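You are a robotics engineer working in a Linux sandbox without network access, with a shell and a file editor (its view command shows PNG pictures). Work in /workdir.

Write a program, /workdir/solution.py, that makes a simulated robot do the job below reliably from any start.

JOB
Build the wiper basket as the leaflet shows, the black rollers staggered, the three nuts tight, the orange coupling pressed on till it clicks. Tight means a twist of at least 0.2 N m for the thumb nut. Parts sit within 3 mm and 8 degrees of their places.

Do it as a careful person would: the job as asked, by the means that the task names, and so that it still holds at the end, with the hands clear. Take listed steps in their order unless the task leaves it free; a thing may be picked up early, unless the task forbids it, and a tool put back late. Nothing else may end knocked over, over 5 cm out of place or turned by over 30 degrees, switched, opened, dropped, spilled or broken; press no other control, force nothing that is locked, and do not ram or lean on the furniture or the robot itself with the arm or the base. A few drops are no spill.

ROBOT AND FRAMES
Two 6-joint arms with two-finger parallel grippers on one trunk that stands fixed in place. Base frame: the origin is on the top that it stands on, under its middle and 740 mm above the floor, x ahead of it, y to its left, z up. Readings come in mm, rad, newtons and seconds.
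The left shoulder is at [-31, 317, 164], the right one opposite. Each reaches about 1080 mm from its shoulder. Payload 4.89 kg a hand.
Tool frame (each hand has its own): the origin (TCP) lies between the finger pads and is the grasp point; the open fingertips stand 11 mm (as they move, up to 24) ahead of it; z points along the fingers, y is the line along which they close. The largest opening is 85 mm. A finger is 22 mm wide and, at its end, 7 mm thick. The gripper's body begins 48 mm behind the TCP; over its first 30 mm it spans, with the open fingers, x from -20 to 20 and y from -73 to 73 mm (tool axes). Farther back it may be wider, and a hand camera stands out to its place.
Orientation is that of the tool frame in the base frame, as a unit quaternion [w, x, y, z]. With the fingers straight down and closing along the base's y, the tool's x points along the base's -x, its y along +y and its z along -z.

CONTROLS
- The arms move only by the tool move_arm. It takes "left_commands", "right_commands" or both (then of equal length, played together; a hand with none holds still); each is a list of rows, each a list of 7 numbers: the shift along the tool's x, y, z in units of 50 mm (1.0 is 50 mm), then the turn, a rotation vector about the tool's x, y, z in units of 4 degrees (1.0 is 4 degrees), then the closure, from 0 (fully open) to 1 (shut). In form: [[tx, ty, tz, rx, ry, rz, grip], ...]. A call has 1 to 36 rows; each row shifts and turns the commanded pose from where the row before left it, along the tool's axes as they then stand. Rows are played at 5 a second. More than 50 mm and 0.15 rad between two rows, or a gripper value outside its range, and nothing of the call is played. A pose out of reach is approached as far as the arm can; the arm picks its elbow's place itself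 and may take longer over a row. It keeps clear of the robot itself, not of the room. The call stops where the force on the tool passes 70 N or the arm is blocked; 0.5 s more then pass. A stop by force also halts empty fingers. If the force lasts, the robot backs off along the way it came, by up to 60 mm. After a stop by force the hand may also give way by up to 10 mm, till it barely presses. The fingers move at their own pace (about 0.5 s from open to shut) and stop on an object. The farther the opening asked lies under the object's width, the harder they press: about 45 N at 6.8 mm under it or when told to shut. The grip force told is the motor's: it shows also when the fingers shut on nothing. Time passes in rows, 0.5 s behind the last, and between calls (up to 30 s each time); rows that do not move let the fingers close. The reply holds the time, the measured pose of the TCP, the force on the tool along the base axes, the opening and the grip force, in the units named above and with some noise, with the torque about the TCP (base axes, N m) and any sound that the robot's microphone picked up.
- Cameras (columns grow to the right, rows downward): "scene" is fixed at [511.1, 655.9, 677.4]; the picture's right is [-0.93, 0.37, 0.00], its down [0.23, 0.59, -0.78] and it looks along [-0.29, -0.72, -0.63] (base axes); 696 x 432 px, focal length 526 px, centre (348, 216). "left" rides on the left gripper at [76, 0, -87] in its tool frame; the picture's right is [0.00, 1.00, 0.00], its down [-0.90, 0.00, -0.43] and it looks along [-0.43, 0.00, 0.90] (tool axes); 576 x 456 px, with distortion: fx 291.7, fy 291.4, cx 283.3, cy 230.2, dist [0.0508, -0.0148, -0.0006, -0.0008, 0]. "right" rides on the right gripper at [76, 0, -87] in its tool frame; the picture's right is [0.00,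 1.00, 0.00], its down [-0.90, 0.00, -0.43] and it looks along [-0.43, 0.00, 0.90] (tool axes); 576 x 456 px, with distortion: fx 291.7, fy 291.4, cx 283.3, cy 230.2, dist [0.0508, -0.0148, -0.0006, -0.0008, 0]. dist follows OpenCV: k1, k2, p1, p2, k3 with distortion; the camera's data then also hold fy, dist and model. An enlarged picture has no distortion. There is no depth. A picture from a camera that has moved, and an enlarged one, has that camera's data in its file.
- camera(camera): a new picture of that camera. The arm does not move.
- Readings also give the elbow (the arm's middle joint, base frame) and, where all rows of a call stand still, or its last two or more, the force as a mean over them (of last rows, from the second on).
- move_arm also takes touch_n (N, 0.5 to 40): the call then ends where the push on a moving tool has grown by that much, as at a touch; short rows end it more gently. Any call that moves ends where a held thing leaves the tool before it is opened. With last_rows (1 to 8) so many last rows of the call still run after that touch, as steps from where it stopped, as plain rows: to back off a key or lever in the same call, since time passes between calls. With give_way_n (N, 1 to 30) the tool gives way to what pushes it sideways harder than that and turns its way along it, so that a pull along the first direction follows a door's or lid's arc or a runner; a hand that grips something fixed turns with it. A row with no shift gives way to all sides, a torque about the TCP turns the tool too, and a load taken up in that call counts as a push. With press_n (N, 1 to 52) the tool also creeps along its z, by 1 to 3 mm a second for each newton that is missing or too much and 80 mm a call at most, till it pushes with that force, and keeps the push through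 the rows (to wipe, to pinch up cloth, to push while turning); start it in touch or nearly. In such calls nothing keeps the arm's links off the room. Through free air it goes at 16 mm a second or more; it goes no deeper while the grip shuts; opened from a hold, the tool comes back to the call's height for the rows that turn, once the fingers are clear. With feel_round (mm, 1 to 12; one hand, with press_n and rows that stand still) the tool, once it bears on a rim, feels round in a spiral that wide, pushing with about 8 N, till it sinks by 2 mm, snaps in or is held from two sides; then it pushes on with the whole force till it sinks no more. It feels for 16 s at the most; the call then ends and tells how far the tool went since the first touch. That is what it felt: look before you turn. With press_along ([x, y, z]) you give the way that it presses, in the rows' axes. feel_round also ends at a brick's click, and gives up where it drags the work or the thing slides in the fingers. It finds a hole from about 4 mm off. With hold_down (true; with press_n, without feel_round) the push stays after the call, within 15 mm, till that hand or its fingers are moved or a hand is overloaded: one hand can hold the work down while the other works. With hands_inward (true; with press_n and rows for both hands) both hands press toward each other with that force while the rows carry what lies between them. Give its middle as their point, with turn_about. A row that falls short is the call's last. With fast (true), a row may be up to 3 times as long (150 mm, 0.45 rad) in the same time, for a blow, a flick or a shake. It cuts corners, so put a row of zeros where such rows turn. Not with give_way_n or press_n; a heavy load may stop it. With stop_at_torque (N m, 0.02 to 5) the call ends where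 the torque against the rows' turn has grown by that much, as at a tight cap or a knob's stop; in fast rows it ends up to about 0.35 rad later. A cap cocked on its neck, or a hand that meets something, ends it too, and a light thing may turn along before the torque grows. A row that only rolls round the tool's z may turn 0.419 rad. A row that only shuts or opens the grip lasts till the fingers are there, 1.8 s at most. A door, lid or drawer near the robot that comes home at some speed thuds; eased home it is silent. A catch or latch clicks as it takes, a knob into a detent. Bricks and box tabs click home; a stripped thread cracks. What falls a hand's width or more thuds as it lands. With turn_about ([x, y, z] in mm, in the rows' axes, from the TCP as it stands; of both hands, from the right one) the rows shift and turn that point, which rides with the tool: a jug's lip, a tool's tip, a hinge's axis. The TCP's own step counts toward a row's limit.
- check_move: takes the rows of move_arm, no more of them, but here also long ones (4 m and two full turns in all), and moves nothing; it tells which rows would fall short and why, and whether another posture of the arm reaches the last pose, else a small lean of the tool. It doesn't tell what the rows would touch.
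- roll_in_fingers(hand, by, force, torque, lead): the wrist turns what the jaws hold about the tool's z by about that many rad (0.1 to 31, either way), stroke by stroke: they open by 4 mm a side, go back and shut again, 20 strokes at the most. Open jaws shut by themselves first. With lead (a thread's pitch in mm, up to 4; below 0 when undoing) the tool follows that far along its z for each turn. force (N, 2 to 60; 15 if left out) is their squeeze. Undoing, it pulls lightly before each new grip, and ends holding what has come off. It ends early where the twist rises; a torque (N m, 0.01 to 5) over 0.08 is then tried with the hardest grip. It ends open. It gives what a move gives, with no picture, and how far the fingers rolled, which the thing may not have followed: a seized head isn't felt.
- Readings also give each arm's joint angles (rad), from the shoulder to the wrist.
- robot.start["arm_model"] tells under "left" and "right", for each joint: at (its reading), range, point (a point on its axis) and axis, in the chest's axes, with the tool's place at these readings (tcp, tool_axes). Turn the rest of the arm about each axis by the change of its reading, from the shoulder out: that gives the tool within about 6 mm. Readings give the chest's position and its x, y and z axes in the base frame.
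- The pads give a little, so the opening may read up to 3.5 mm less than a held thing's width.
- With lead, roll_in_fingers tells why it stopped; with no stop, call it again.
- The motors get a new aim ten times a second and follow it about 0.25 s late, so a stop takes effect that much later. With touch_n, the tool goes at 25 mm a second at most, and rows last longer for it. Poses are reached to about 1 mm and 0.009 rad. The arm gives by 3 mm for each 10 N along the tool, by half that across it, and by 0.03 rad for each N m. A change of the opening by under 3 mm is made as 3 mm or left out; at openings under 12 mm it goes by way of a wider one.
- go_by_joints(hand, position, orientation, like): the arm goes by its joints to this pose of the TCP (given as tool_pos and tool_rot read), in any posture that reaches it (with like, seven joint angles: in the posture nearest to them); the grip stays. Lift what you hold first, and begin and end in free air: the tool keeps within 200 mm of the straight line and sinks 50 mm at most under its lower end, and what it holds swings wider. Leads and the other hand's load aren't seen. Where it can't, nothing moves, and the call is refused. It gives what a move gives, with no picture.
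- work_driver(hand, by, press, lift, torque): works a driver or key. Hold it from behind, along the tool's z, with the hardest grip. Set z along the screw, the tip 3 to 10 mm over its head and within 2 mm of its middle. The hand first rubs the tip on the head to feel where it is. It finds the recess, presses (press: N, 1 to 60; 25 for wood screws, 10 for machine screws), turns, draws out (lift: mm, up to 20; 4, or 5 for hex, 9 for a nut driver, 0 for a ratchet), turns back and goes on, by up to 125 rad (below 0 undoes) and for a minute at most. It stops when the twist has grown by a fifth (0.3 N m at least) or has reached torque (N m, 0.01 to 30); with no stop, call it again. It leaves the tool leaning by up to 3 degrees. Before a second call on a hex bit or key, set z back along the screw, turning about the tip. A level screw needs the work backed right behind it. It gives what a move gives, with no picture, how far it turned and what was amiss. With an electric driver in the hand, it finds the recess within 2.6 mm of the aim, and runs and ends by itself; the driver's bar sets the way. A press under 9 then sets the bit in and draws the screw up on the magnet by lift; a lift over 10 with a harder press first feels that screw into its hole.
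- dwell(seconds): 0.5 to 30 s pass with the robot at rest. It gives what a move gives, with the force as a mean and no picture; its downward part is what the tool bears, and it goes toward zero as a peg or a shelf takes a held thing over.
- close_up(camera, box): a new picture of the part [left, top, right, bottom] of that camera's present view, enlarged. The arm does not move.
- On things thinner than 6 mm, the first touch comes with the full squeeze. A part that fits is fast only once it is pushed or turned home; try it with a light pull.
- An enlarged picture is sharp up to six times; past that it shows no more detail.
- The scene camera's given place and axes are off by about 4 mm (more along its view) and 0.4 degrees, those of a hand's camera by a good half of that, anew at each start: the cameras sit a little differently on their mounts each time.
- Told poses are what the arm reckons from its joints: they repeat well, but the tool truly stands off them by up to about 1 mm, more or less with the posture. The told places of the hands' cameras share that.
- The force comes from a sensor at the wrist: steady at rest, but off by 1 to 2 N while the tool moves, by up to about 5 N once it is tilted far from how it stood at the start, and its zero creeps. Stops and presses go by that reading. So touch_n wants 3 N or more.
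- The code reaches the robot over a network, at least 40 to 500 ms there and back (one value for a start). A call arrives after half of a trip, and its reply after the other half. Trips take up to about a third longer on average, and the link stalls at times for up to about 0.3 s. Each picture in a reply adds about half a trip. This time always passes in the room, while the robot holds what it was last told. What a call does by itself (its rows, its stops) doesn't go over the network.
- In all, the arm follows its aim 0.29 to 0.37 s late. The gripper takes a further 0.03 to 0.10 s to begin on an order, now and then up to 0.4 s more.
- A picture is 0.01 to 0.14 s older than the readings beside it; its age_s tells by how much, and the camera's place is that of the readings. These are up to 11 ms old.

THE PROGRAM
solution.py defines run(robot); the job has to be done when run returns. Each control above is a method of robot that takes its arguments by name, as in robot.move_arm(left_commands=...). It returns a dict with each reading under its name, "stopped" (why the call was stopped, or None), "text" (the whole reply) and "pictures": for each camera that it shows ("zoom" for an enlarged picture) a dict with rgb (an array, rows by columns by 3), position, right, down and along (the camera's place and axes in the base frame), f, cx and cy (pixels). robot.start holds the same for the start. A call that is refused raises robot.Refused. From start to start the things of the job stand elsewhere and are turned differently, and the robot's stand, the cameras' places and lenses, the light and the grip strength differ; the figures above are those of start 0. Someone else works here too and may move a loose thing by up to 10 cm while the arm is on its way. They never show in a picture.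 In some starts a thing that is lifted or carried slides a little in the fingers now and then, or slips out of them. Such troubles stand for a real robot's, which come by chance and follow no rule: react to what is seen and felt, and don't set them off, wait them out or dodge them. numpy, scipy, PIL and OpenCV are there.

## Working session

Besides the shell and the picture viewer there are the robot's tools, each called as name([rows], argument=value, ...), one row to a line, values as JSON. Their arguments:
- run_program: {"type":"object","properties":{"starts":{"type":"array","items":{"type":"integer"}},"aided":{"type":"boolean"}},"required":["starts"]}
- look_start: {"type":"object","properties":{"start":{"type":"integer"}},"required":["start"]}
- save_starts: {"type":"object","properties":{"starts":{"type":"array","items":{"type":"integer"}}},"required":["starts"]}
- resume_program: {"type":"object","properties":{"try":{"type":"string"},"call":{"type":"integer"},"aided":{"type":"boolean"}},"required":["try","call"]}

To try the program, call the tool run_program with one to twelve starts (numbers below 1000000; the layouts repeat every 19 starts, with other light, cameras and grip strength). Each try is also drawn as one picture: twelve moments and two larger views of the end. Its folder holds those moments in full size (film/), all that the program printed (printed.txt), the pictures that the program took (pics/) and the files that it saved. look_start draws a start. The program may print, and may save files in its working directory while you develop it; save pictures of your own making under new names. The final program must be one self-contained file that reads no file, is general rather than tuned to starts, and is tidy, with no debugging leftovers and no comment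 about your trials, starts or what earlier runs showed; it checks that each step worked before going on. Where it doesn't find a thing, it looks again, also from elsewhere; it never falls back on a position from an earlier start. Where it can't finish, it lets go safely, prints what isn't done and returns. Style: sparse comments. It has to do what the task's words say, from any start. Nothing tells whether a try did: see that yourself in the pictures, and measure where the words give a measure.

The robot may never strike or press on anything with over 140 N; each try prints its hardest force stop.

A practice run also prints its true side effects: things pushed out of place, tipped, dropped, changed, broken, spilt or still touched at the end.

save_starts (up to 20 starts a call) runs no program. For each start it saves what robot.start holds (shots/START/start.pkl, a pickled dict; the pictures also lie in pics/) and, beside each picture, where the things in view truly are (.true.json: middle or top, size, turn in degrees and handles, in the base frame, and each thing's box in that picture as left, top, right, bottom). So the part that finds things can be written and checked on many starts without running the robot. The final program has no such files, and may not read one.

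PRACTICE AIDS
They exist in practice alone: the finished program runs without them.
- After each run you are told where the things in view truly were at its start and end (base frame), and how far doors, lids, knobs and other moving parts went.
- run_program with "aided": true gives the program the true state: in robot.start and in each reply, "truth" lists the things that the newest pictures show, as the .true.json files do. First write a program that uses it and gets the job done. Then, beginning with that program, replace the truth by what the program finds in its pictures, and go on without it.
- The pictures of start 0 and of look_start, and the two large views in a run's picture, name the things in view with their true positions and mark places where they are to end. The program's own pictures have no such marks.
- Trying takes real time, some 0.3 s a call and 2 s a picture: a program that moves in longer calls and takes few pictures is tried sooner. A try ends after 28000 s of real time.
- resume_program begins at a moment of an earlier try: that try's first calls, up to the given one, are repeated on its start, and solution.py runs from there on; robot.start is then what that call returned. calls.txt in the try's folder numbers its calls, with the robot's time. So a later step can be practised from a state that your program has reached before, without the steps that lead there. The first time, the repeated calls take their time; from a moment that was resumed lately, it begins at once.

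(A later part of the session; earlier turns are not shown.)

run_program(starts=[243,245,247,248,249,250,251,253,254,255,257,260], aided=false)

```text
start 243: the program ran to its end; ended at 1640 s after 659 calls; force stops 0; side effects: none; picture: runs/047_start243/film.png
truly, at the start (base frame, mm): wiper frame middle [206.0, -10.0, 73.0], turned -81.0 degrees; short roller middle [-10.0, 260.0, 13.0], turned -118.0 degrees; long roller middle [301.0, 271.0, 23.0], turned -79.0 degrees; long roller middle [224.0, 282.0, 23.0], turned -58.0 degrees; long roller middle [310.0, 82.0, 23.0], turned -89.0 degrees; short roller middle [59.0, 284.0, 13.0], turned -88.0 degrees; long roller middle [141.0, 255.0, 23.0], turned -110.0 degrees; long roller middle [17.0, 129.0, 23.0], turned -109.0 degrees; short roller middle [79.0, 224.0, 13.0], turned -64.0 degrees; top plate middle [248.0, -157.0, 20.0], turned -62.0 degrees; thumb nut middle [98.0, -123.0, 8.0], turned -83.0 degrees; thumb nut middle [38.0, -91.0, 8.0], turned -96.0 degrees; thumb nut middle [43.0, -157.0, 8.0], turned -64.0 degrees; leaflet middle [457.0, 124.0, 133.0], turned -85.0 degrees
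truly, at the end (base frame, mm): wiper frame middle [205.0, -9.0, 73.0], turned -90.0 degrees; long roller middle [223.0, -40.0, 107.0], turned 5.0 degrees; long roller middle [223.0, -41.0, 37.0], turned -113.0 degrees; short roller middle [223.0, -40.0, 72.0], turned -95.0 degrees; long roller middle [168.0, -9.0, 107.0], turned -80.0 degrees; long roller middle [168.0, -9.0, 62.0], turned -119.0 degrees; short roller middle [168.0, -9.0, 27.0], turned -80.0 degrees; top plate middle [204.0, -9.0, 151.0], turned -90.0 degrees; thumb nut middle [169.0, -9.0, 144.0], turned -73.0 degrees; thumb nut middle [223.0, -41.0, 144.0], turned -97.0 degrees; thumb nut middle [223.0, 22.0, 144.0], turned -88.0 degrees; drive coupling middle [204.0, -9.0, 174.0], turned -52.0 degrees; leaflet middle [457.0, 124.0, 133.0], turned -85.0 degrees
Trouble with "long roller on rod 3 in layer 2": the long roller is not where it was.
Trouble with "long roller on rod 2 in layer 3": the long roller has slipped out of the fingers.
Trouble with "long roller on rod 2 in layer 3": the long roller has slipped out of the fingers.
Trouble with "short roller on rod 3 in layer 3": the short roller has slipped out of the fingers.
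Trouble with "nut on rod 3": the nut has slipped out of the fingers.
Trouble with "nut on rod 3": the nut has slipped out of the fingers.
The wiper basket is built.

start 245: the program ran to its end; ended at 1425 s after 512 calls; force stops 0; side effects: none; picture: runs/047_start245/film.png
truly, at the start (base frame, mm): wiper frame middle [143.0, 37.0, 73.0], turned -65.0 degrees; short roller middle [194.0, 333.0, 13.0], turned -104.0 degrees; long roller middle [265.0, 229.0, 23.0], turned -102.0 degrees; long roller middle [204.0, 235.0, 23.0], turned -96.0 degrees; long roller middle [182.0, 180.0, 23.0], turned -88.0 degrees; short roller middle [-12.0, 180.0, 13.0], turned -94.0 degrees; long roller middle [249.0, 312.0, 23.0], turned -53.0 degrees; long roller middle [251.0, 111.0, 23.0], turned -75.0 degrees; long roller middle [9.0, 127.0, 23.0], turned -90.0 degrees; short roller middle [67.0, 185.0, 13.0], turned -72.0 degrees; top plate middle [210.0, -131.0, 20.0], turned -111.0 degrees; thumb nut middle [100.0, -136.0, 8.0], turned -103.0 degrees; thumb nut middle [5.0, -194.0, 8.0], turned -67.0 degrees; thumb nut middle [125.0, -260.0, 8.0], turned -54.0 degrees; drive coupling middle [244.0, -241.0, 16.0], turned -62.0 degrees; leaflet middle [436.0, 71.0, 133.0], turned -91.0 degrees
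truly, at the end (base frame, mm): wiper frame middle [142.0, 38.0, 73.0], turned -69.0 degrees; short roller middle [148.0, 74.0, 117.0], turned -109.0 degrees; long roller middle [109.0, 25.0, 107.0], turned -108.0 degrees; long roller middle [148.0, 73.0, 82.0], turned -100.0 degrees; long roller middle [148.0, 73.0, 37.0], turned -63.0 degrees; short roller middle [171.0, 15.0, 72.0], turned -98.0 degrees; long roller middle [171.0, 15.0, 107.0], turned -61.0 degrees; long roller middle [170.0, 15.0, 37.0], turned -71.0 degrees; long roller middle [108.0, 25.0, 62.0], turned -113.0 degrees; short roller middle [109.0, 24.0, 27.0], turned 32.0 degrees; top plate middle [142.0, 38.0, 151.0], turned -69.0 degrees; thumb nut middle [109.0, 25.0, 144.0], turned -121.0 degrees; thumb nut middle [170.0, 15.0, 144.0], turned -142.0 degrees; thumb nut middle [148.0, 73.0, 144.0], turned 109.0 degrees; drive coupling middle [142.0, 38.0, 174.0], turned -63.0 degrees
Trouble with "long roller on rod 2 in layer 3": the long roller is not where it was.
The wiper basket is built.

start 247: the program ran to its end; ended at 1377 s after 500 calls; force stops 0; side effects: none; picture: runs/047_start247/film.png
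truly, at the start (base frame, mm): wiper frame middle [124.0, -42.0, 73.0], turned 66.0 degrees; short roller middle [247.0, -352.0, 13.0], turned 102.0 degrees; long roller middle [66.0, -291.0, 23.0], turned 90.0 degrees; long roller middle [0.0, -158.0, 23.0], turned 65.0 degrees; long roller middle [78.0, -181.0, 23.0], turned 58.0 degrees; short roller middle [146.0, -293.0, 13.0], turned 119.0 degrees; long roller middle [289.0, -188.0, 23.0], turned 75.0 degrees; long roller middle [192.0, -273.0, 23.0], turned 101.0 degrees; long roller middle [278.0, -56.0, 23.0], turned 101.0 degrees; short roller middle [149.0, -161.0, 13.0], turned 125.0 degrees; top plate middle [5.0, 124.0, 20.0], turned 102.0 degrees; thumb nut middle [243.0, 123.0, 8.0], turned 105.0 degrees; thumb nut middle [297.0, 81.0, 8.0], turned 75.0 degrees; drive coupling middle [177.0, 255.0, 16.0], turned 76.0 degrees
truly, at the end (base frame, mm): wiper frame middle [124.0, -41.0, 73.0], turned 67.0 degrees; long roller middle [119.0, -5.0, 107.0], turned 8.0 degrees; long roller middle [157.0, -55.0, 62.0], turned 70.0 degrees; long roller middle [120.0, -5.0, 37.0], turned 61.0 degrees; short roller middle [119.0, -5.0, 72.0], turned 118.0 degrees; long roller middle [96.0, -63.0, 82.0], turned 36.0 degrees; long roller middle [158.0, -54.0, 107.0], turned 49.0 degrees; long roller middle [96.0, -63.0, 37.0], turned 110.0 degrees; short roller middle [157.0, -55.0, 27.0], turned 129.0 degrees; top plate middle [124.0, -41.0, 151.0], turned 67.0 degrees; thumb nut middle [158.0, -55.0, 144.0], turned 98.0 degrees; thumb nut middle [120.0, -5.0, 144.0], turned 1.0 degrees; thumb nut middle [96.0, -63.0, 144.0], turned 5.0 degrees; drive coupling middle [124.0, -41.0, 174.0], turned 86.0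 degrees
Trouble with "short roller on rod 1 in layer 1": the short roller is not where it was.
The wiper basket is built.

start 248: the program ran to its end; ended at 1285 s after 469 calls; force stops 0; side effects: none; picture: runs/047_start248/film.png
truly, at the start (base frame, mm): wiper frame middle [148.0, 20.0, 73.0], turned -88.0 degrees; short roller middle [150.0, 293.0, 13.0], turned -88.0 degrees; long roller middle [257.0, 234.0, 23.0], turned -97.0 degrees; long roller middle [304.0, 104.0, 23.0], turned -74.0 degrees; long roller middle [246.0, 44.0, 23.0], turned -82.0 degrees; short roller middle [-18.0, 160.0, 13.0], turned -92.0 degrees; long roller middle [14.0, 229.0, 23.0], turned -117.0 degrees; long roller middle [165.0, 218.0, 23.0], turned -86.0 degrees; long roller middle [40.0, 96.0, 23.0], turned -110.0 degrees; short roller middle [125.0, 132.0, 13.0], turned -92.0 degrees; top plate middle [249.0, -147.0, 20.0], turned -75.0 degrees; thumb nut middle [24.0, -89.0, 8.0], turned -109.0 degrees; thumb nut middle [4.0, -159.0, 8.0], turned -70.0 degrees; thumb nut middle [-16.0, -210.0, 8.0], turned -116.0 degrees; drive coupling middle [125.0, -160.0, 16.0], turned -117.0 degrees; leaflet middle [473.0, -106.0, 133.0], turned -92.0 degrees
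truly, at the end (base frame, mm): wiper frame middle [148.0, 19.0, 73.0], turned -88.0 degrees; short roller middle [165.0, 51.0, 117.0], turned -88.0 degrees; long roller middle [112.0, 18.0, 107.0], turned -99.0 degrees; long roller middle [112.0, 18.0, 62.0], turned -83.0 degrees; long roller middle [167.0, -11.0, 37.0], turned -66.0 degrees; short roller middle [168.0, -11.0, 72.0], turned -95.0 degrees; long roller middle [167.0, -11.0, 107.0], turned -114.0 degrees; long roller middle [165.0, 52.0, 82.0], turned -85.0 degrees; long roller middle [165.0, 52.0, 37.0], turned -109.0 degrees; short roller middle [112.0, 18.0, 27.0], turned -99.0 degrees; top plate middle [148.0, 20.0, 151.0], turned -88.0 degrees; thumb nut middle [112.0, 18.0, 144.0], turned 127.0 degrees; thumb nut middle [168.0, -11.0, 144.0], turned -154.0 degrees; thumb nut middle [165.0, 51.0, 144.0], turned -173.0 degrees; drive coupling middle [148.0, 20.0, 174.0], turned -117.0 degrees; leaflet middle [473.0, -106.0, 133.0], turned -92.0 degrees
The wiper basket is built.

start 249: the program ran to its end; ended at 1189 s after 478 calls; force stops 0; side effects: none; picture: runs/047_start249/film.png
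truly, at the start (base frame, mm): wiper frame middle [208.0, 20.0, 73.0], turned -108.0 degrees; long roller middle [314.0, 300.0, 23.0], turned -93.0 degrees; long roller middle [295.0, 171.0, 23.0], turned -68.0 degrees; long roller middle [216.0, 171.0, 23.0], turned -79.0 degrees; long roller middle [15.0, 161.0, 23.0], turned -102.0 degrees; long roller middle [152.0, 179.0, 23.0], turned -104.0 degrees; short roller middle [96.0, 53.0, 13.0], turned -85.0 degrees; top plate middle [212.0, -176.0, 20.0], turned -86.0 degrees; thumb nut middle [100.0, -44.0, 8.0], turned -106.0 degrees; thumb nut middle [125.0, -174.0, 8.0], turned -80.0 degrees; thumb nut middle [66.0, -288.0, 8.0], turned -125.0 degrees; drive coupling middle [237.0, -309.0, 16.0], turned -114.0 degrees; leaflet middle [452.0, 27.0, 133.0], turned -90.0 degrees
truly, at the end (base frame, mm): wiper frame middle [206.0, 17.0, 73.0], turned -111.0 degrees; short roller middle [212.0, -18.0, 72.0], turned -104.0 degrees; long roller middle [172.0, 30.0, 107.0], turned -95.0 degrees; long roller middle [172.0, 30.0, 62.0], turned -71.0 degrees; long roller middle [212.0, -19.0, 37.0], turned -73.0 degrees; short roller middle [234.0, 40.0, 117.0], turned -112.0 degrees; long roller middle [212.0, -19.0, 107.0], turned -103.0 degrees; long roller middle [234.0, 40.0, 82.0], turned -104.0 degrees; long roller middle [234.0, 40.0, 37.0], turned -107.0 degrees; short roller middle [172.0, 30.0, 27.0], turned -100.0 degrees; top plate middle [205.0, 17.0, 151.0], turned -111.0 degrees; thumb nut middle [172.0, 29.0, 144.0], turned 121.0 degrees; thumb nut middle [212.0, -19.0, 144.0], turned -172.0 degrees; thumb nut middle [234.0, 40.0, 144.0], turned 33.0 degrees; drive coupling middle [205.0, 17.0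, 174.0], turned -114.0 degrees
The wiper basket is built.

start 250: the program ran to its end; ended at 1356 s after 506 calls; force stops 0; side effects: none; picture: runs/047_start250/film.png
truly, at the start (base frame, mm): wiper frame middle [132.0, 94.0, 73.0], turned 119.0 degrees; short roller middle [155.0, -198.0, 13.0], turned 113.0 degrees; long roller middle [-19.0, -221.0, 23.0], turned 77.0 degrees; long roller middle [60.0, -159.0, 23.0], turned 119.0 degrees; long roller middle [106.0, -54.0, 23.0], turned 109.0 degrees; short roller middle [221.0, -167.0, 13.0], turned 73.0 degrees; long roller middle [106.0, -234.0, 23.0], turned 100.0 degrees; long roller middle [132.0, -114.0, 23.0], turned 87.0 degrees; long roller middle [273.0, 59.0, 23.0], turned 61.0 degrees; short roller middle [263.0, -56.0, 13.0], turned 100.0 degrees; top plate middle [82.0, 257.0, 20.0], turned 76.0 degrees; thumb nut middle [274.0, 150.0, 8.0], turned 99.0 degrees; thumb nut middle [249.0, 240.0, 8.0], turned 59.0 degrees; thumb nut middle [303.0, 286.0, 8.0], turned 124.0 degrees
truly, at the end (base frame, mm): wiper frame middle [130.0, 96.0, 73.0], turned 120.0 degrees; short roller middle [130.0, 59.0, 117.0], turned 56.0 degrees; long roller middle [99.0, 114.0, 107.0], turned -128.0 degrees; long roller middle [130.0, 59.0, 82.0], turned 119.0 degrees; long roller middle [130.0, 60.0, 37.0], turned 102.0 degrees; short roller middle [99.0, 114.0, 72.0], turned 166.0 degrees; long roller middle [161.0, 113.0, 107.0], turned 104.0 degrees; long roller middle [161.0, 114.0, 62.0], turned 170.0 degrees; long roller middle [99.0, 114.0, 37.0], turned -96.0 degrees; short roller middle [162.0, 114.0, 27.0], turned 102.0 degrees; top plate middle [131.0, 95.0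, 151.0], turned 120.0 degrees; thumb nut middle [162.0, 114.0, 144.0], turned 24.0 degrees; thumb nut middle [130.0, 60.0, 144.0], turned -11.0 degrees; thumb nut middle [99.0, 114.0, 144.0], turned -128.0 degrees; drive coupling middle [131.0, 95.0, 174.0], turned 71.0 degrees
Trouble with "long roller on rod 2 in layer 1": the long roller is not where it was.
Trouble with "long roller on rod 3 in layer 2": the part is not to be seen in its place.
The wiper basket is built.

start 251: the program ran to its end; ended at 1219 s after 454 calls; force stops 0; side effects: none; picture: runs/047_start251/film.png
truly, at the start (base frame, mm): wiper frame middle [139.0, 19.0, 73.0], turned 69.0 degrees; short roller middle [272.0, -251.0, 13.0], turned 56.0 degrees; long roller middle [54.0, -194.0, 23.0], turned 84.0 degrees; long roller middle [131.0, -234.0, 23.0], turned 82.0 degrees; long roller middle [106.0, -161.0, 23.0], turned 63.0 degrees; short roller middle [301.0, -170.0, 13.0], turned 79.0 degrees; long roller middle [175.0, -299.0, 23.0], turned 103.0 degrees; long roller middle [97.0, -86.0, 23.0], turned 122.0 degrees; long roller middle [169.0, -153.0, 23.0], turned 125.0 degrees; short roller middle [327.0, -89.0, 13.0], turned 76.0 degrees; top plate middle [80.0, 205.0, 20.0], turned 62.0 degrees; thumb nut middle [304.0, 117.0, 8.0], turned 83.0 degrees; thumb nut middle [325.0, 220.0, 8.0], turned 53.0 degrees; thumb nut middle [220.0, 245.0, 8.0], turned 83.0 degrees; drive coupling middle [160.0, 338.0, 16.0], turned 121.0 degrees
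truly, at the end (base frame, mm): wiper frame middle [138.0, 22.0, 73.0], turned 70.0 degrees; short roller middle [111.0, -1.0, 117.0], turned 55.0 degrees; long roller middle [111.0, -1.0, 82.0], turned 67.0 degrees; long roller middle [172.0, 9.0, 107.0], turned 83.0 degrees; long roller middle [172.0, 10.0, 62.0], turned 63.0 degrees; short roller middle [132.0, 57.0, 72.0], turned 84.0 degrees; long roller middle [132.0, 57.0, 107.0], turned 103.0 degrees; long roller middle [132.0, 58.0, 37.0], turned 108.0 degrees; long roller middle [111.0, -1.0, 37.0], turned -166.0 degrees; short roller middle [172.0, 10.0, 27.0], turned 81.0 degrees; top plate middle [138.0, 22.0, 151.0], turned 70.0 degrees; thumb nut middle [172.0, 9.0, 144.0], turned 111.0 degrees; thumb nut middle [132.0, 57.0, 144.0], turned -39.0 degrees; thumb nut middle [111.0, -1.0, 144.0], turned -8.0 degrees; drive coupling middle [138.0, 22.0, 174.0], turned 121.0 degrees
The wiper basket is built.

start 253: the program ran to its end; ended at 1273 s after 502 calls; force stops 0; side effects: none; picture: runs/047_start253/film.png
truly, at the start (base frame, mm): wiper frame middle [217.0, -1.0, 73.0], turned -93.0 degrees; short roller middle [-12.0, 124.0, 13.0], turned -89.0 degrees; long roller middle [261.0, 193.0, 23.0], turned -125.0 degrees; long roller middle [98.0, 73.0, 23.0], turned -61.0 degrees; long roller middle [189.0, 87.0, 23.0], turned -90.0 degrees; short roller middle [161.0, 170.0, 13.0], turned -64.0 degrees; long roller middle [268.0, 294.0, 23.0], turned -83.0 degrees; long roller middle [139.0, 219.0, 23.0], turned -95.0 degrees; long roller middle [226.0, 132.0, 23.0], turned -92.0 degrees; short roller middle [112.0, 155.0, 13.0], turned -76.0 degrees; top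 plate middle [231.0, -156.0, 20.0], turned -103.0 degrees; thumb nut middle [100.0, -43.0, 8.0], turned -61.0 degrees; thumb nut middle [76.0, -257.0, 8.0], turned -66.0 degrees; thumb nut middle [10.0, -194.0, 8.0], turned -128.0 degrees; drive coupling middle [182.0, -267.0, 16.0], turned -85.0 degrees; leaflet middle [436.0, -70.0, 133.0], turned -91.0 degrees
truly, at the end (base frame, mm): wiper frame middle [218.0, 0.0, 73.0], turned -103.0 degrees; short roller middle [242.0, 26.0, 117.0], turned -94.0 degrees; long roller middle [242.0, 26.0, 82.0], turned -130.0 degrees; long roller middle [183.0, 8.0, 62.0], turned -71.0 degrees; long roller middle [228.0, -35.0, 37.0], turned -100.0 degrees; long roller middle [228.0, -35.0, 107.0], turned -91.0 degrees; long roller middle [183.0, 7.0, 107.0], turned -101.0 degrees; long roller middle [242.0, 26.0, 37.0], turned -96.0 degrees; short roller middle [228.0, -35.0, 72.0], turned -116.0 degrees; top plate middle [218.0, 0.0, 151.0], turned -103.0 degrees; thumb nut middle [183.0, 8.0, 144.0], turned -172.0 degrees; thumb nut middle [243.0, 26.0, 144.0], turned 98.0 degrees; thumb nut middle [228.0, -35.0, 144.0], turned -39.0 degrees; drive coupling middle [218.0, 0.0, 174.0], turned -85.0 degrees
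Trouble with "short roller on rod 2 in layer 2": the short roller is not where it was.
The wiper basket is built.

start 254: the program ran to its end; ended at 1564 s after 571 calls; force stops 0; side effects: none; picture: runs/047_start254/film.png
truly, at the start (base frame, mm): wiper frame middle [131.0, -16.0, 73.0], turned -54.0 degrees; short roller middle [-12.0, 228.0, 13.0], turned -67.0 degrees; long roller middle [217.0, 239.0, 23.0], turned -120.0 degrees; long roller middle [331.0, 87.0, 23.0], turned -60.0 degrees; long roller middle [199.0, 146.0, 23.0], turned -104.0 degrees; short roller middle [78.0, 167.0, 13.0], turned -106.0 degrees; long roller middle [219.0, 285.0, 23.0], turned -89.0 degrees; long roller middle [221.0, 94.0, 23.0], turned -123.0 degrees; long roller middle [139.0, 120.0, 23.0], turned -119.0 degrees; short roller middle [142.0, 205.0, 13.0], turned -89.0 degrees; top plate middle [304.0, -170.0, 20.0], turned -114.0 degrees; thumb nut middle [166.0, -222.0, 8.0], turned -113.0 degrees; thumb nut middle [49.0, -248.0, 8.0], turned -70.0 degrees; thumb nut middle [137.0, -331.0, 8.0], turned -109.0 degrees; drive coupling middle [239.0, -270.0, 16.0], turned -125.0 degrees; leaflet middle [496.0, -36.0, 133.0], turned -87.0 degrees
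truly, at the end (base frame, mm): wiper frame middle [131.0, -17.0, 73.0], turned -56.0 degrees; short roller middle [128.0, 18.0, 117.0], turned 129.0 degrees; long roller middle [102.0, -37.0, 107.0], turned 124.0 degrees; long roller middle [128.0, 18.0, 82.0], turned -61.0 degrees; long roller middle [101.0, -37.0, 62.0], turned -111.0 degrees; short roller middle [101.0, -37.0, 27.0], turned -3.0 degrees; long roller middle [164.0, -33.0, 107.0], turned -92.0 degrees; long roller middle [129.0, 18.0, 37.0], turned -135.0 degrees; long roller middle [163.0, -33.0, 37.0], turned -118.0 degrees; short roller middle [163.0, -33.0, 72.0], turned -83.0 degrees; top plate middle [132.0, -17.0, 151.0], turned -176.0 degrees; thumb nut middle [101.0, -37.0, 144.0], turned 21.0 degrees; thumb nut middle [164.0, -33.0, 144.0], turned -151.0 degrees; thumb nut middle [129.0, 19.0, 144.0], turned -47.0 degrees; drive coupling middle [132.0, -17.0, 174.0], turned -126.0 degrees
Trouble with "long roller on rod 1 in layer 2": the long roller has slipped out of the fingers.
Trouble with "long roller on rod 1 in layer 3": the long roller has slipped out of the fingers.
Trouble with "short roller on rod 3 in layer 3": the short roller has slipped out of the fingers.
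The wiper basket is built.

start 255: the program ran to its end; ended at 1278 s after 486 calls; force stops 0; side effects: none; picture: runs/047_start255/film.png
truly, at the start (base frame, mm): wiper frame middle [208.0, 19.0, 73.0], turned -85.0 degrees; long roller middle [262.0, 189.0, 23.0], turned -105.0 degrees; long roller middle [88.0, 122.0, 23.0], turned -55.0 degrees; long roller middle [138.0, 103.0, 23.0], turned -75.0 degrees; short roller middle [197.0, 109.0, 13.0], turned -103.0 degrees; long roller middle [211.0, 262.0, 23.0], turned -55.0 degrees; long roller middle [131.0, 281.0, 23.0], turned -56.0 degrees; long roller middle [67.0, 59.0, 23.0], turned -71.0 degrees; short roller middle [187.0, 197.0, 13.0], turned -68.0 degrees; top plate middle [227.0, -147.0, 20.0], turned -54.0 degrees; thumb nut middle [75.0, -125.0, 8.0], turned -78.0 degrees; thumb nut middle [39.0, -212.0, 8.0], turned -79.0 degrees; thumb nut middle [116.0, -211.0, 8.0], turned -55.0 degrees; leaflet middle [459.0, -95.0, 133.0], turned -78.0 degrees
truly, at the end (base frame, mm): wiper frame middle [208.0, 21.0, 73.0], turned -90.0 degrees; short roller middle [225.0, 52.0, 117.0], turned -131.0 degrees; long roller middle [225.0, 52.0, 82.0], turned -108.0 degrees; long roller middle [172.0, 20.0, 62.0], turned -75.0 degrees; long roller middle [227.0, -10.0, 37.0], turned -68.0 degrees; short roller middle [172.0, 21.0, 27.0], turned -100.0 degrees; long roller middle [173.0, 20.0, 107.0], turned -58.0 degrees; long roller middle [227.0, -11.0, 107.0], turned -81.0 degrees; long roller middle [225.0, 52.0, 37.0], turned -73.0 degrees; short roller middle [227.0, -10.0, 72.0], turned -92.0 degrees; top plate middle [207.0, 21.0, 151.0], turned -90.0 degrees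; thumb nut middle [172.0, 20.0, 144.0], turned -36.0 degrees; thumb nut middle [226.0, 52.0, 144.0], turned 84.0 degrees; thumb nut middle [226.0, -10.0, 144.0], turned 18.0 degrees; drive coupling middle [207.0, 21.0, 174.0], turned -112.0 degrees; leaflet middle [459.0, -95.0, 133.0], turned -78.0 degrees
The wiper basket is built.

start 257: the program ran to its end; ended at 1250 s after 486 calls; force stops 0; side effects: none; picture: runs/047_start257/film.png
truly, at the start (base frame, mm): wiper frame middle [164.0, -7.0, 73.0], turned 70.0 degrees; short roller middle [209.0, -293.0, 13.0], turned 79.0 degrees; long roller middle [64.0, -158.0, 23.0], turned 68.0 degrees; long roller middle [113.0, -181.0, 23.0], turned 75.0 degrees; long roller middle [124.0, -125.0, 23.0], turned 108.0 degrees; short roller middle [219.0, -211.0, 13.0], turned 98.0 degrees; long roller middle [340.0, -152.0, 23.0], turned 112.0 degrees; long roller middle [336.0, -88.0, 23.0], turned 79.0 degrees; long roller middle [287.0, 16.0, 23.0], turned 66.0 degrees; short roller middle [289.0, -163.0, 13.0], turned 74.0 degrees; top plate middle [83.0, 182.0, 20.0], turned 57.0 degrees; thumb nut middle [262.0, 103.0, 8.0], turned 93.0 degrees; thumb nut middle [342.0, 206.0, 8.0], turned 104.0 degrees; thumb nut middle [230.0, 225.0, 8.0], turned 54.0 degrees; drive coupling middle [218.0, 361.0, 16.0], turned 81.0 degrees
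truly, at the end (base frame, mm): wiper frame middle [165.0, -6.0, 73.0], turned 69.0 degrees; short roller middle [137.0, -28.0, 117.0], turned 76.0 degrees; long roller middle [199.0, -19.0, 62.0], turned 69.0 degrees; long roller middle [137.0, -28.0, 82.0], turned 76.0 degrees; long roller middle [160.0, 30.0, 37.0], turned 96.0 degrees; short roller middle [160.0, 30.0, 72.0], turned 82.0 degrees; long roller middle [199.0, -19.0, 107.0], turned 76.0 degrees; long roller middle [137.0, -28.0, 37.0], turned 64.0 degrees; short roller middle [199.0, -18.0, 27.0], turned 67.0 degrees; top plate middle [165.0, -5.0, 151.0], turned 69.0 degrees; thumb nut middle [199.0, -19.0, 144.0], turned 107.0 degrees; thumb nut middle [160.0, 30.0, 144.0], turned 18.0 degrees; thumb nut middle [137.0, -28.0, 144.0], turned -33.0 degrees; drive coupling middle [165.0, -5.0, 174.0], turned 81.0 degrees
Trouble with "short roller on rod 2 in layer 2": the short roller is not where it was.
The wiper basket is built.

start 260: the program ran to its end; ended at 1249 s after 461 calls; force stops 0; side effects: none; picture: runs/047_start260/film.png
truly, at the start (base frame, mm): wiper frame middle [127.0, -25.0, 73.0], turned 77.0 degrees; short roller middle [292.0, -314.0, 13.0], turned 94.0 degrees; long roller middle [-17.0, -236.0, 23.0], turned 99.0 degrees; long roller middle [94.0, -221.0, 23.0], turned 58.0 degrees; long roller middle [-12.0, -85.0, 23.0], turned 116.0 degrees; short roller middle [294.0, -254.0, 13.0], turned 86.0 degrees; long roller middle [170.0, -327.0, 23.0], turned 55.0 degrees; long roller middle [70.0, -126.0, 23.0], turned 90.0 degrees; long roller middle [160.0, -188.0, 23.0], turned 111.0 degrees; short roller middle [283.0, -115.0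, 13.0], turned 83.0 degrees; top plate middle [63.0, 163.0, 20.0], turned 72.0 degrees; thumb nut middle [230.0, 87.0, 8.0], turned 57.0 degrees; thumb nut middle [163.0, 201.0, 8.0], turned 83.0 degrees; thumb nut middle [262.0, 229.0, 8.0], turned 70.0 degrees; drive coupling middle [190.0, 297.0, 16.0], turned 64.0 degrees
truly, at the end (base frame, mm): wiper frame middle [129.0, -21.0, 73.0], turned 75.0 degrees; short roller middle [103.0, -47.0, 117.0], turned 71.0 degrees; long roller middle [164.0, -30.0, 107.0], turned 94.0 degrees; long roller middle [103.0, -47.0, 82.0], turned 56.0 degrees; long roller middle [103.0, -47.0, 37.0], turned 117.0 degrees; short roller middle [119.0, 14.0, 72.0], turned -31.0 degrees; long roller middle [119.0, 14.0, 107.0], turned 10.0 degrees; long roller middle [119.0, 14.0, 37.0], turned 98.0 degrees; long roller middle [164.0, -30.0, 62.0], turned 116.0 degrees; short roller middle [164.0, -30.0, 27.0], turned 92.0 degrees; top plate middle [128.0, -21.0, 151.0], turned 75.0 degrees; thumb nut middle [164.0, -31.0, 144.0], turned 43.0 degrees; thumb nut middle [103.0, -47.0, 144.0], turned -10.0 degrees; thumb nut middle [119.0, 13.0, 144.0], turned -15.0 degrees; drive coupling middle [129.0, -21.0, 175.0], turned 64.0 degrees
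The wiper basket is built.
```

```bash
cd /workdir && cmp solution.py final_047.py && echo same && wc solution.py && ls runs | tail -20 && ls runs/047_start260
```

```text
same
 1884 11166 90751 solution.py
046_start120
046_start129
046_start133
046_start134
046_start135
046_start137
046_start138
046_start236
047_start243
047_start245
047_start247
047_start248
047_start249
047_start250
047_start251
047_start253
047_start254
047_start255
047_start257
047_start260
calls.txt
film
film.png
pics
printed.txt
solution.py
```

View /workdir/runs/047_start260/film.png

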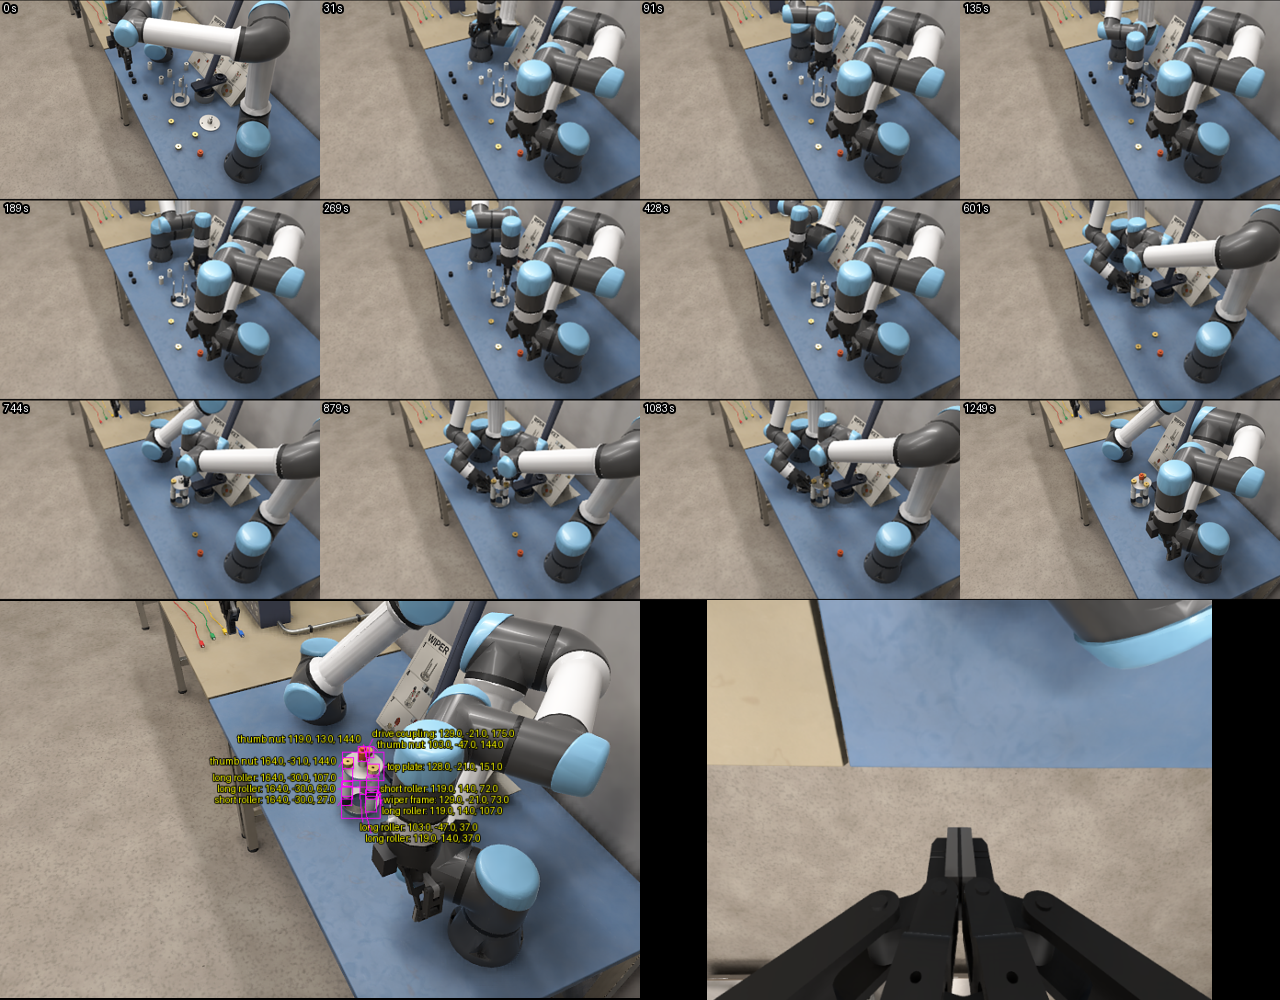

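View /workdir/runs/047_start243/film.png

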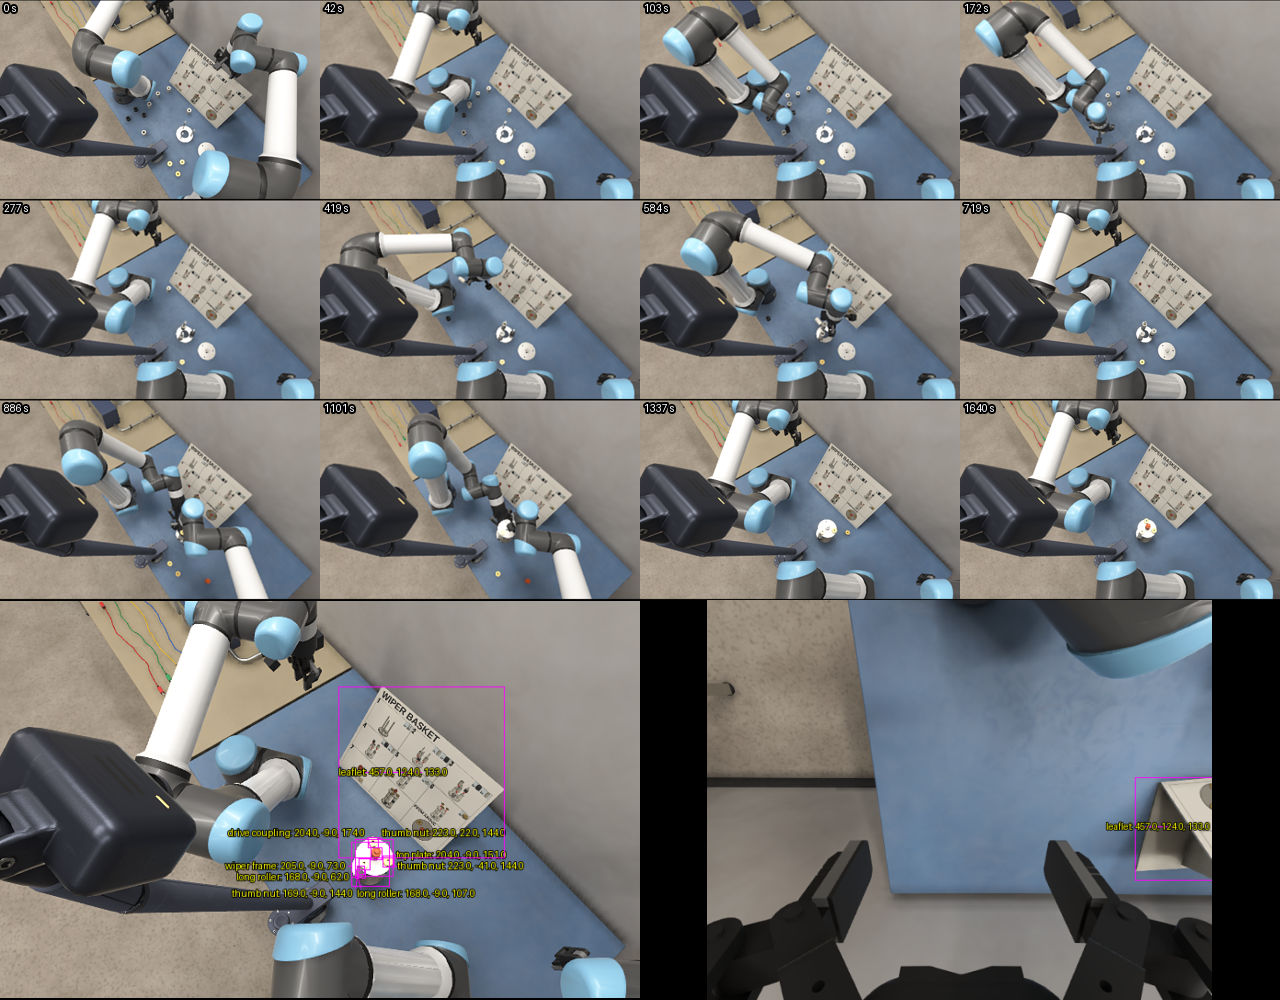

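```bash
cd /workdir && cat runs/047_start260/printed.txt | tail -40; echo ------; tail -25 runs/047_start260/calls.txt | cut -c1-260; echo ------; grep -n -i "click" solution.py; for d in runs/047_start*; do echo $d $(grep -c -i click $d/calls.txt) $(cmp $d/solution.py solution.py && echo same); done
```

```text
The wiper basket is built.
------
437 1195.8 s move_arm
438 1201.8 s move_arm
439 1203.1 s move_arm
440 1204.5 s move_arm
441 1206.2 s move_arm
442 1206.5 s close_up
443 1211.4 s move_arm
444 1211.7 s close_up
445 1215.7 s move_arm
446 1217.4 s move_arm
447 1218.7 s move_arm
448 1220.0 s move_arm
449 1223.4 s move_arm
450 1225.1 s move_arm
451 1226.8 s move_arm
452 1228.5 s move_arm
453 1230.2 s move_arm
454 1231.9 s move_arm
455 1233.6 s move_arm
456 1235.3 s move_arm
457 1236.8 s move_arm
458 1238.7 s move_arm
459 1238.9 s close_up
460 1243.5 s move_arm
461 1248.9 s move_arm
------
1847:        """Pushes on the coupling's top with shut fingers, harder step by step, till it clicks."""
1860:        home, clicked = pushing([hand.aimed()[3]])[0], False
1866:            while not clicked and hand.force[2] - zero < 40 and push[2] > home[2] - 20:
1869:                clicked = 'heard' in hand.reply
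1872:                raise Stuck('it does not click home')
runs/047_start243 0 same
runs/047_start245 0 same
runs/047_start247 0 same
runs/047_start248 0 same
runs/047_start249 0 same
runs/047_start250 0 same
runs/047_start251 0 same
runs/047_start253 0 same
runs/047_start254 0 same
runs/047_start255 0 same
runs/047_start257 0 same
runs/047_start260 0 same
```

```bash
cd /workdir && ls runs/047_start260/pics | tail -12; ls runs/047_start243/pics | tail -12; cat runs/047_start243/printed.txt | tail -40; grep -n "def .*coupl" solution.py
```

```text
491_zoom.json
491_zoom.png
492_zoom.json
492_zoom.png
493_zoom.json
493_zoom.png
500_zoom.json
500_zoom.png
502_zoom.json
502_zoom.png
517_zoom.json
517_zoom.png
694_zoom.json
694_zoom.png
695_zoom.json
695_zoom.png
696_zoom.json
696_zoom.png
703_zoom.json
703_zoom.png
705_zoom.json
705_zoom.png
716_zoom.json
716_zoom.png
Trouble with "long roller on rod 3 in layer 2": the long roller is not where it was.
Trouble with "long roller on rod 2 in layer 3": the long roller has slipped out of the fingers.
Trouble with "long roller on rod 2 in layer 3": the long roller has slipped out of the fingers.
Trouble with "short roller on rod 3 in layer 3": the short roller has slipped out of the fingers.
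Trouble with "nut on rod 3": the nut has slipped out of the fingers.
Trouble with "nut on rod 3": the nut has slipped out of the fingers.
The wiper basket is built.
1827:    def fit_coupling(self):
1846:    def press_coupling(self):
```

```bash
cd /workdir && sed -n 1820,1884p solution.py
```

```text
            hand.set_gap(NUT_OPEN)
            if max(twists) > TIGHT - 0.03:
                return
        raise Stuck('the nut does not get tight')

    # ------------------------------------------------------------ coupling

    def fit_coupling(self):
        def options(hand, held):
            above, down = (carrying(held, self.basket.at(z), YAWS) for z in (STUB_TOP + 20, HUB_TOP))
            return above, self.room.slack(hand, [above, down], 25 + CLEAR).min(0), 0

        hand = self.fetch('coupling', COUPLING_REST * UP, options)
        # The plate has play on the studs, so the stub's place is taken from the plate's own edges.
        refine(self.basket, hand.look(self.basket.bounds(5)), SLIDE, lambda kind, place: kind == 'plate')
        top, entry, down = (self.holding(hand, z * UP) for z in (STUB_TOP + 20, STUB_TOP + 4, HUB_TOP - 2))
        with hand.dip([top], 25 + CLEAR):
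            hand.line_up(entry)
            hand.straight(down, pace=0.7, touch_n=10)
            if hand.pose[2] > down[2] + 8.3:
                hand.press_down(13, feel_round=3)
            if hand.pose[2] > down[2] + 9.6:
                raise Stuck('it does not sink onto the stub')
            hand.held = None
        self.confirm(hand)

    def press_coupling(self):
        """Pushes on the coupling's top with shut fingers, harder step by step, till it clicks."""
        def pushing(yaws):
            return poses_at(self.basket.at(HUB_TOP + HEIGHT['coupling'] + tip_reach(0)), yaws)

        def slack(hand):
            return self.room.slack(hand, [poses, backed_off(poses, 30)], 0, skip=self.basket).min(0)

        poses = pushing(YAWS)
        hand = max(self.hands, key=lambda hand: (slack(hand).max() > SPARE, -norm(hand.position - poses[0, :3])))
        self.room.other(hand).park()
        hand.travel_to_best(backed_off(poses, 30), slack(hand))
        self.find_basket(hand)
        hand.set_gap(0)
        home, clicked = pushing([hand.aimed()[3]])[0], False
        with hand.dip([backed_off(home, 30)], 0):
            hand.line_up(backed_off(home, 14))
            zero = hand.force[2]
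            hand.straight(backed_off(home, -3), pace=1, touch_n=4)
            push = hand.aimed()
            while not clicked and hand.force[2] - zero < 40 and push[2] > home[2] - 20:
                push = backed_off(push, -2)
                hand.read(self.robot.move_arm(**{hand.name + '_commands': [hand.row((0, 0, z)) for z in (1, 1, 0, 0)]}))
                clicked = 'heard' in hand.reply
            hand.rebase()
            if hand.pose[2] > home[2] + 1:
                raise Stuck('it does not click home')
        hand.set_gap(FULL_GAP)
        self.confirm_seat(hand, HUB_TOP * UP)


def run(robot):
    job = Job(robot)
    job.work()
    job.finish()
    if job.todo:
        print('Not done: ' + '; '.join(name for name, *_ in job.todo) + '.')
    else:
        print('The wiper basket is built.')
```

View /workdir/runs/047_start260/pics/517_zoom.png

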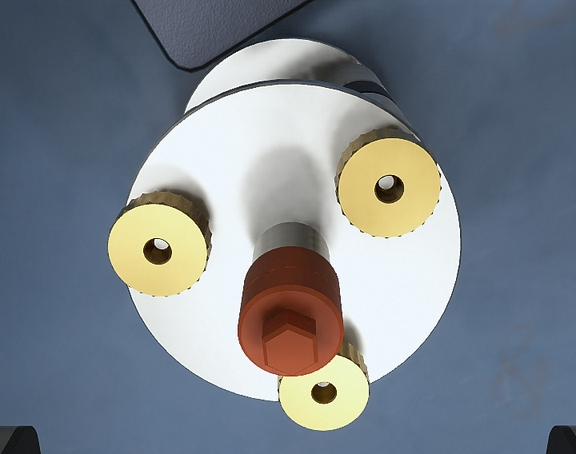

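```bash
cd /workdir && for d in runs/047_start*; do echo "$d: $(tail -18 $d/calls.txt | awk '{t=$2; if (NR>1) printf "%s:%.1f ", substr($4,1,1), t-p; p=t}')"; done; head -3 runs/047_start260/calls.txt; ls runs/047_start260/film
```

```text
runs/047_start243: m:1.6 c:0.1 m:4.6 c:0.2 m:3.8 m:1.5 m:3.7 m:1.5 m:1.5 m:1.5 m:1.6 m:1.5 m:1.5 m:1.7 c:0.1 m:4.6 m:4.0 
runs/047_start245: m:1.5 m:1.5 m:1.4 m:1.5 m:3.5 m:1.9 m:1.8 m:1.8 m:1.9 m:1.8 m:1.9 m:1.8 m:1.7 m:2.0 c:0.4 m:4.2 m:4.7 
runs/047_start247: m:4.2 c:0.2 m:4.1 m:1.7 m:3.8 m:1.7 m:1.7 m:1.7 m:1.7 m:1.7 m:1.8 m:1.7 m:1.5 m:1.9 c:0.2 m:4.3 m:5.4 
runs/047_start248: c:0.5 m:4.2 m:1.9 m:1.4 m:1.4 m:1.5 m:3.8 m:1.8 m:1.9 m:1.9 m:1.9 m:2.0 m:1.8 m:2.0 c:0.5 m:4.7 m:4.4 
runs/047_start249: c:0.2 m:4.7 m:1.6 m:1.1 m:3.6 m:1.6 m:1.5 m:1.6 m:1.5 m:1.6 m:1.7 m:1.6 m:1.3 m:1.7 c:0.2 m:4.1 m:4.2 
runs/047_start250: c:0.3 m:4.5 c:0.2 m:4.4 m:1.7 m:1.2 m:3.5 m:1.7 m:1.6 m:1.7 m:1.7 m:1.6 m:1.7 m:1.8 c:0.3 m:4.6 m:7.3 
runs/047_start251: m:1.7 c:0.3 m:5.7 c:0.3 m:4.4 m:1.8 m:3.5 m:1.7 m:1.7 m:1.7 m:1.7 m:1.7 m:1.7 m:1.9 c:0.3 m:4.6 m:5.8 
runs/047_start253: c:0.2 m:4.2 c:0.2 m:3.9 m:1.6 m:3.7 m:1.6 m:1.7 m:1.6 m:1.6 m:1.6 m:1.6 m:1.6 m:1.9 c:0.1 m:4.5 m:4.1 
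runs/047_start254: m:1.7 c:0.2 m:4.5 c:0.2 m:4.4 m:1.7 m:3.8 m:1.7 m:1.7 m:1.7 m:1.7 m:1.8 m:1.7 m:1.9 c:0.2 m:4.2 m:4.1 
runs/047_start255: c:0.2 m:4.2 m:1.7 m:1.3 m:1.3 m:1.3 m:3.8 m:1.7 m:1.8 m:1.7 m:1.7 m:1.7 m:1.7 m:1.9 c:0.2 m:4.2 m:4.3 
runs/047_start257: m:4.3 m:1.6 m:1.2 m:1.3 m:1.2 m:1.2 m:3.7 m:1.6 m:1.7 m:1.6 m:1.6 m:1.6 m:1.7 m:1.8 c:0.2 m:4.6 m:5.5 
runs/047_start260: m:4.0 m:1.7 m:1.3 m:1.3 m:3.4 m:1.7 m:1.7 m:1.7 m:1.7 m:1.7 m:1.7 m:1.7 m:1.5 m:1.9 c:0.2 m:4.6 m:5.4 
1 2.6 s move_arm
2 6.9 s move_arm
3 7.2 s camera
00_0s.png
01_31s.png
02_91s.png
03_135s.png
04_189s.png
05_269s.png
06_428s.png
07_601s.png
08_744s.png
09_879s.png
10_1083s.png
11_1249s.png
```

```bash
cd /workdir && cmp solution.py final_047.py && cat > solution.py <<'EOF'
def run(robot):
    print(robot.start.get('text'))
EOF
echo ok
```

```text
ok
```

resume_program(try="047_start260", call=456)

```text
start 260: the program ran to its end; ended at 1235 s after 0 calls; force stops 0; side effects: none; picture: runs/048_start260/film.png
truly, at the start (base frame, mm): wiper frame middle [127.0, -25.0, 73.0], turned 77.0 degrees; short roller middle [292.0, -314.0, 13.0], turned 94.0 degrees; long roller middle [-17.0, -236.0, 23.0], turned 99.0 degrees; long roller middle [94.0, -221.0, 23.0], turned 58.0 degrees; long roller middle [-12.0, -85.0, 23.0], turned 116.0 degrees; short roller middle [294.0, -254.0, 13.0], turned 86.0 degrees; long roller middle [170.0, -327.0, 23.0], turned 55.0 degrees; long roller middle [70.0, -126.0, 23.0], turned 90.0 degrees; long roller middle [160.0, -188.0, 23.0], turned 111.0 degrees; short roller middle [283.0, -115.0, 13.0], turned 83.0 degrees; top plate middle [63.0, 163.0, 20.0], turned 72.0 degrees; thumb nut middle [230.0, 87.0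, 8.0], turned 57.0 degrees; thumb nut middle [163.0, 201.0, 8.0], turned 83.0 degrees; thumb nut middle [262.0, 229.0, 8.0], turned 70.0 degrees; drive coupling middle [190.0, 297.0, 16.0], turned 64.0 degrees
truly, at the end (base frame, mm): wiper frame middle [129.0, -21.0, 73.0], turned 75.0 degrees; short roller middle [103.0, -47.0, 117.0], turned 71.0 degrees; long roller middle [164.0, -30.0, 107.0], turned 94.0 degrees; long roller middle [103.0, -47.0, 37.0], turned 117.0 degrees; short roller middle [119.0, 14.0, 72.0], turned -31.0 degrees; long roller middle [119.0, 14.0, 107.0], turned 10.0 degrees; long roller middle [119.0, 14.0, 37.0], turned 98.0 degrees; long roller middle [164.0, -30.0, 62.0], turned 116.0 degrees; short roller middle [164.0, -30.0, 27.0], turned 92.0 degrees; top plate middle [128.0, -21.0, 151.0], turned 75.0 degrees; thumb nut middle [164.0, -31.0, 144.0], turned 43.0 degrees; thumb nut middle [103.0, -47.0, 144.0], turned -10.0 degrees; thumb nut middle [119.0, 13.0, 144.0], turned -15.0 degrees; drive coupling middle [129.0, -21.0, 175.0], turned 64.0 degrees; leaflet middle [-170.0, -96.0, 133.0], turned 93.0 degrees
clock: 1235.3
left_tool_pos: [128.7, -20.9, 238.1]
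left_tool_rot: [0.002, 0.261, 0.965, 0.002]
left_contact_force: [0.1, -0.3, -0.6]
left_wrist_torque: [0.06, 0.01, 0.01]
left_finger_gap: 0.0
left_gripper_force: 19.1
left_joint angles: [1.115, -0.122, 0.0, 1.965, 1.845, 1.576, 0.588]
left_elbow: [31.0, 462.8, 586.0]
right_tool_pos: [301.0, -439.2, 331.1]
right_tool_rot: [-0.001, 0.0, 1.0, -0.003]
right_contact_force: [0.6, 0.2, 0.2]
right_wrist_torque: [-0.04, 0.11, 0.02]
right_finger_gap: 0.0
right_gripper_force: 24.7
right_joint angles: [-0.66, -0.719, 0.0, 2.061, 1.344, 1.576, -0.66]
right_elbow: [-156.9, -243.1, 484.0]
left joints allow a turn about the tool's z of: [3.491, -2.443]
chest position: [-0.1, 0.2, 164.0]
chest axes: [[1.0, 0.0, 0.0], [0.0, 1.0, 0.0], [0.0, 0.0, 1.0]]
```

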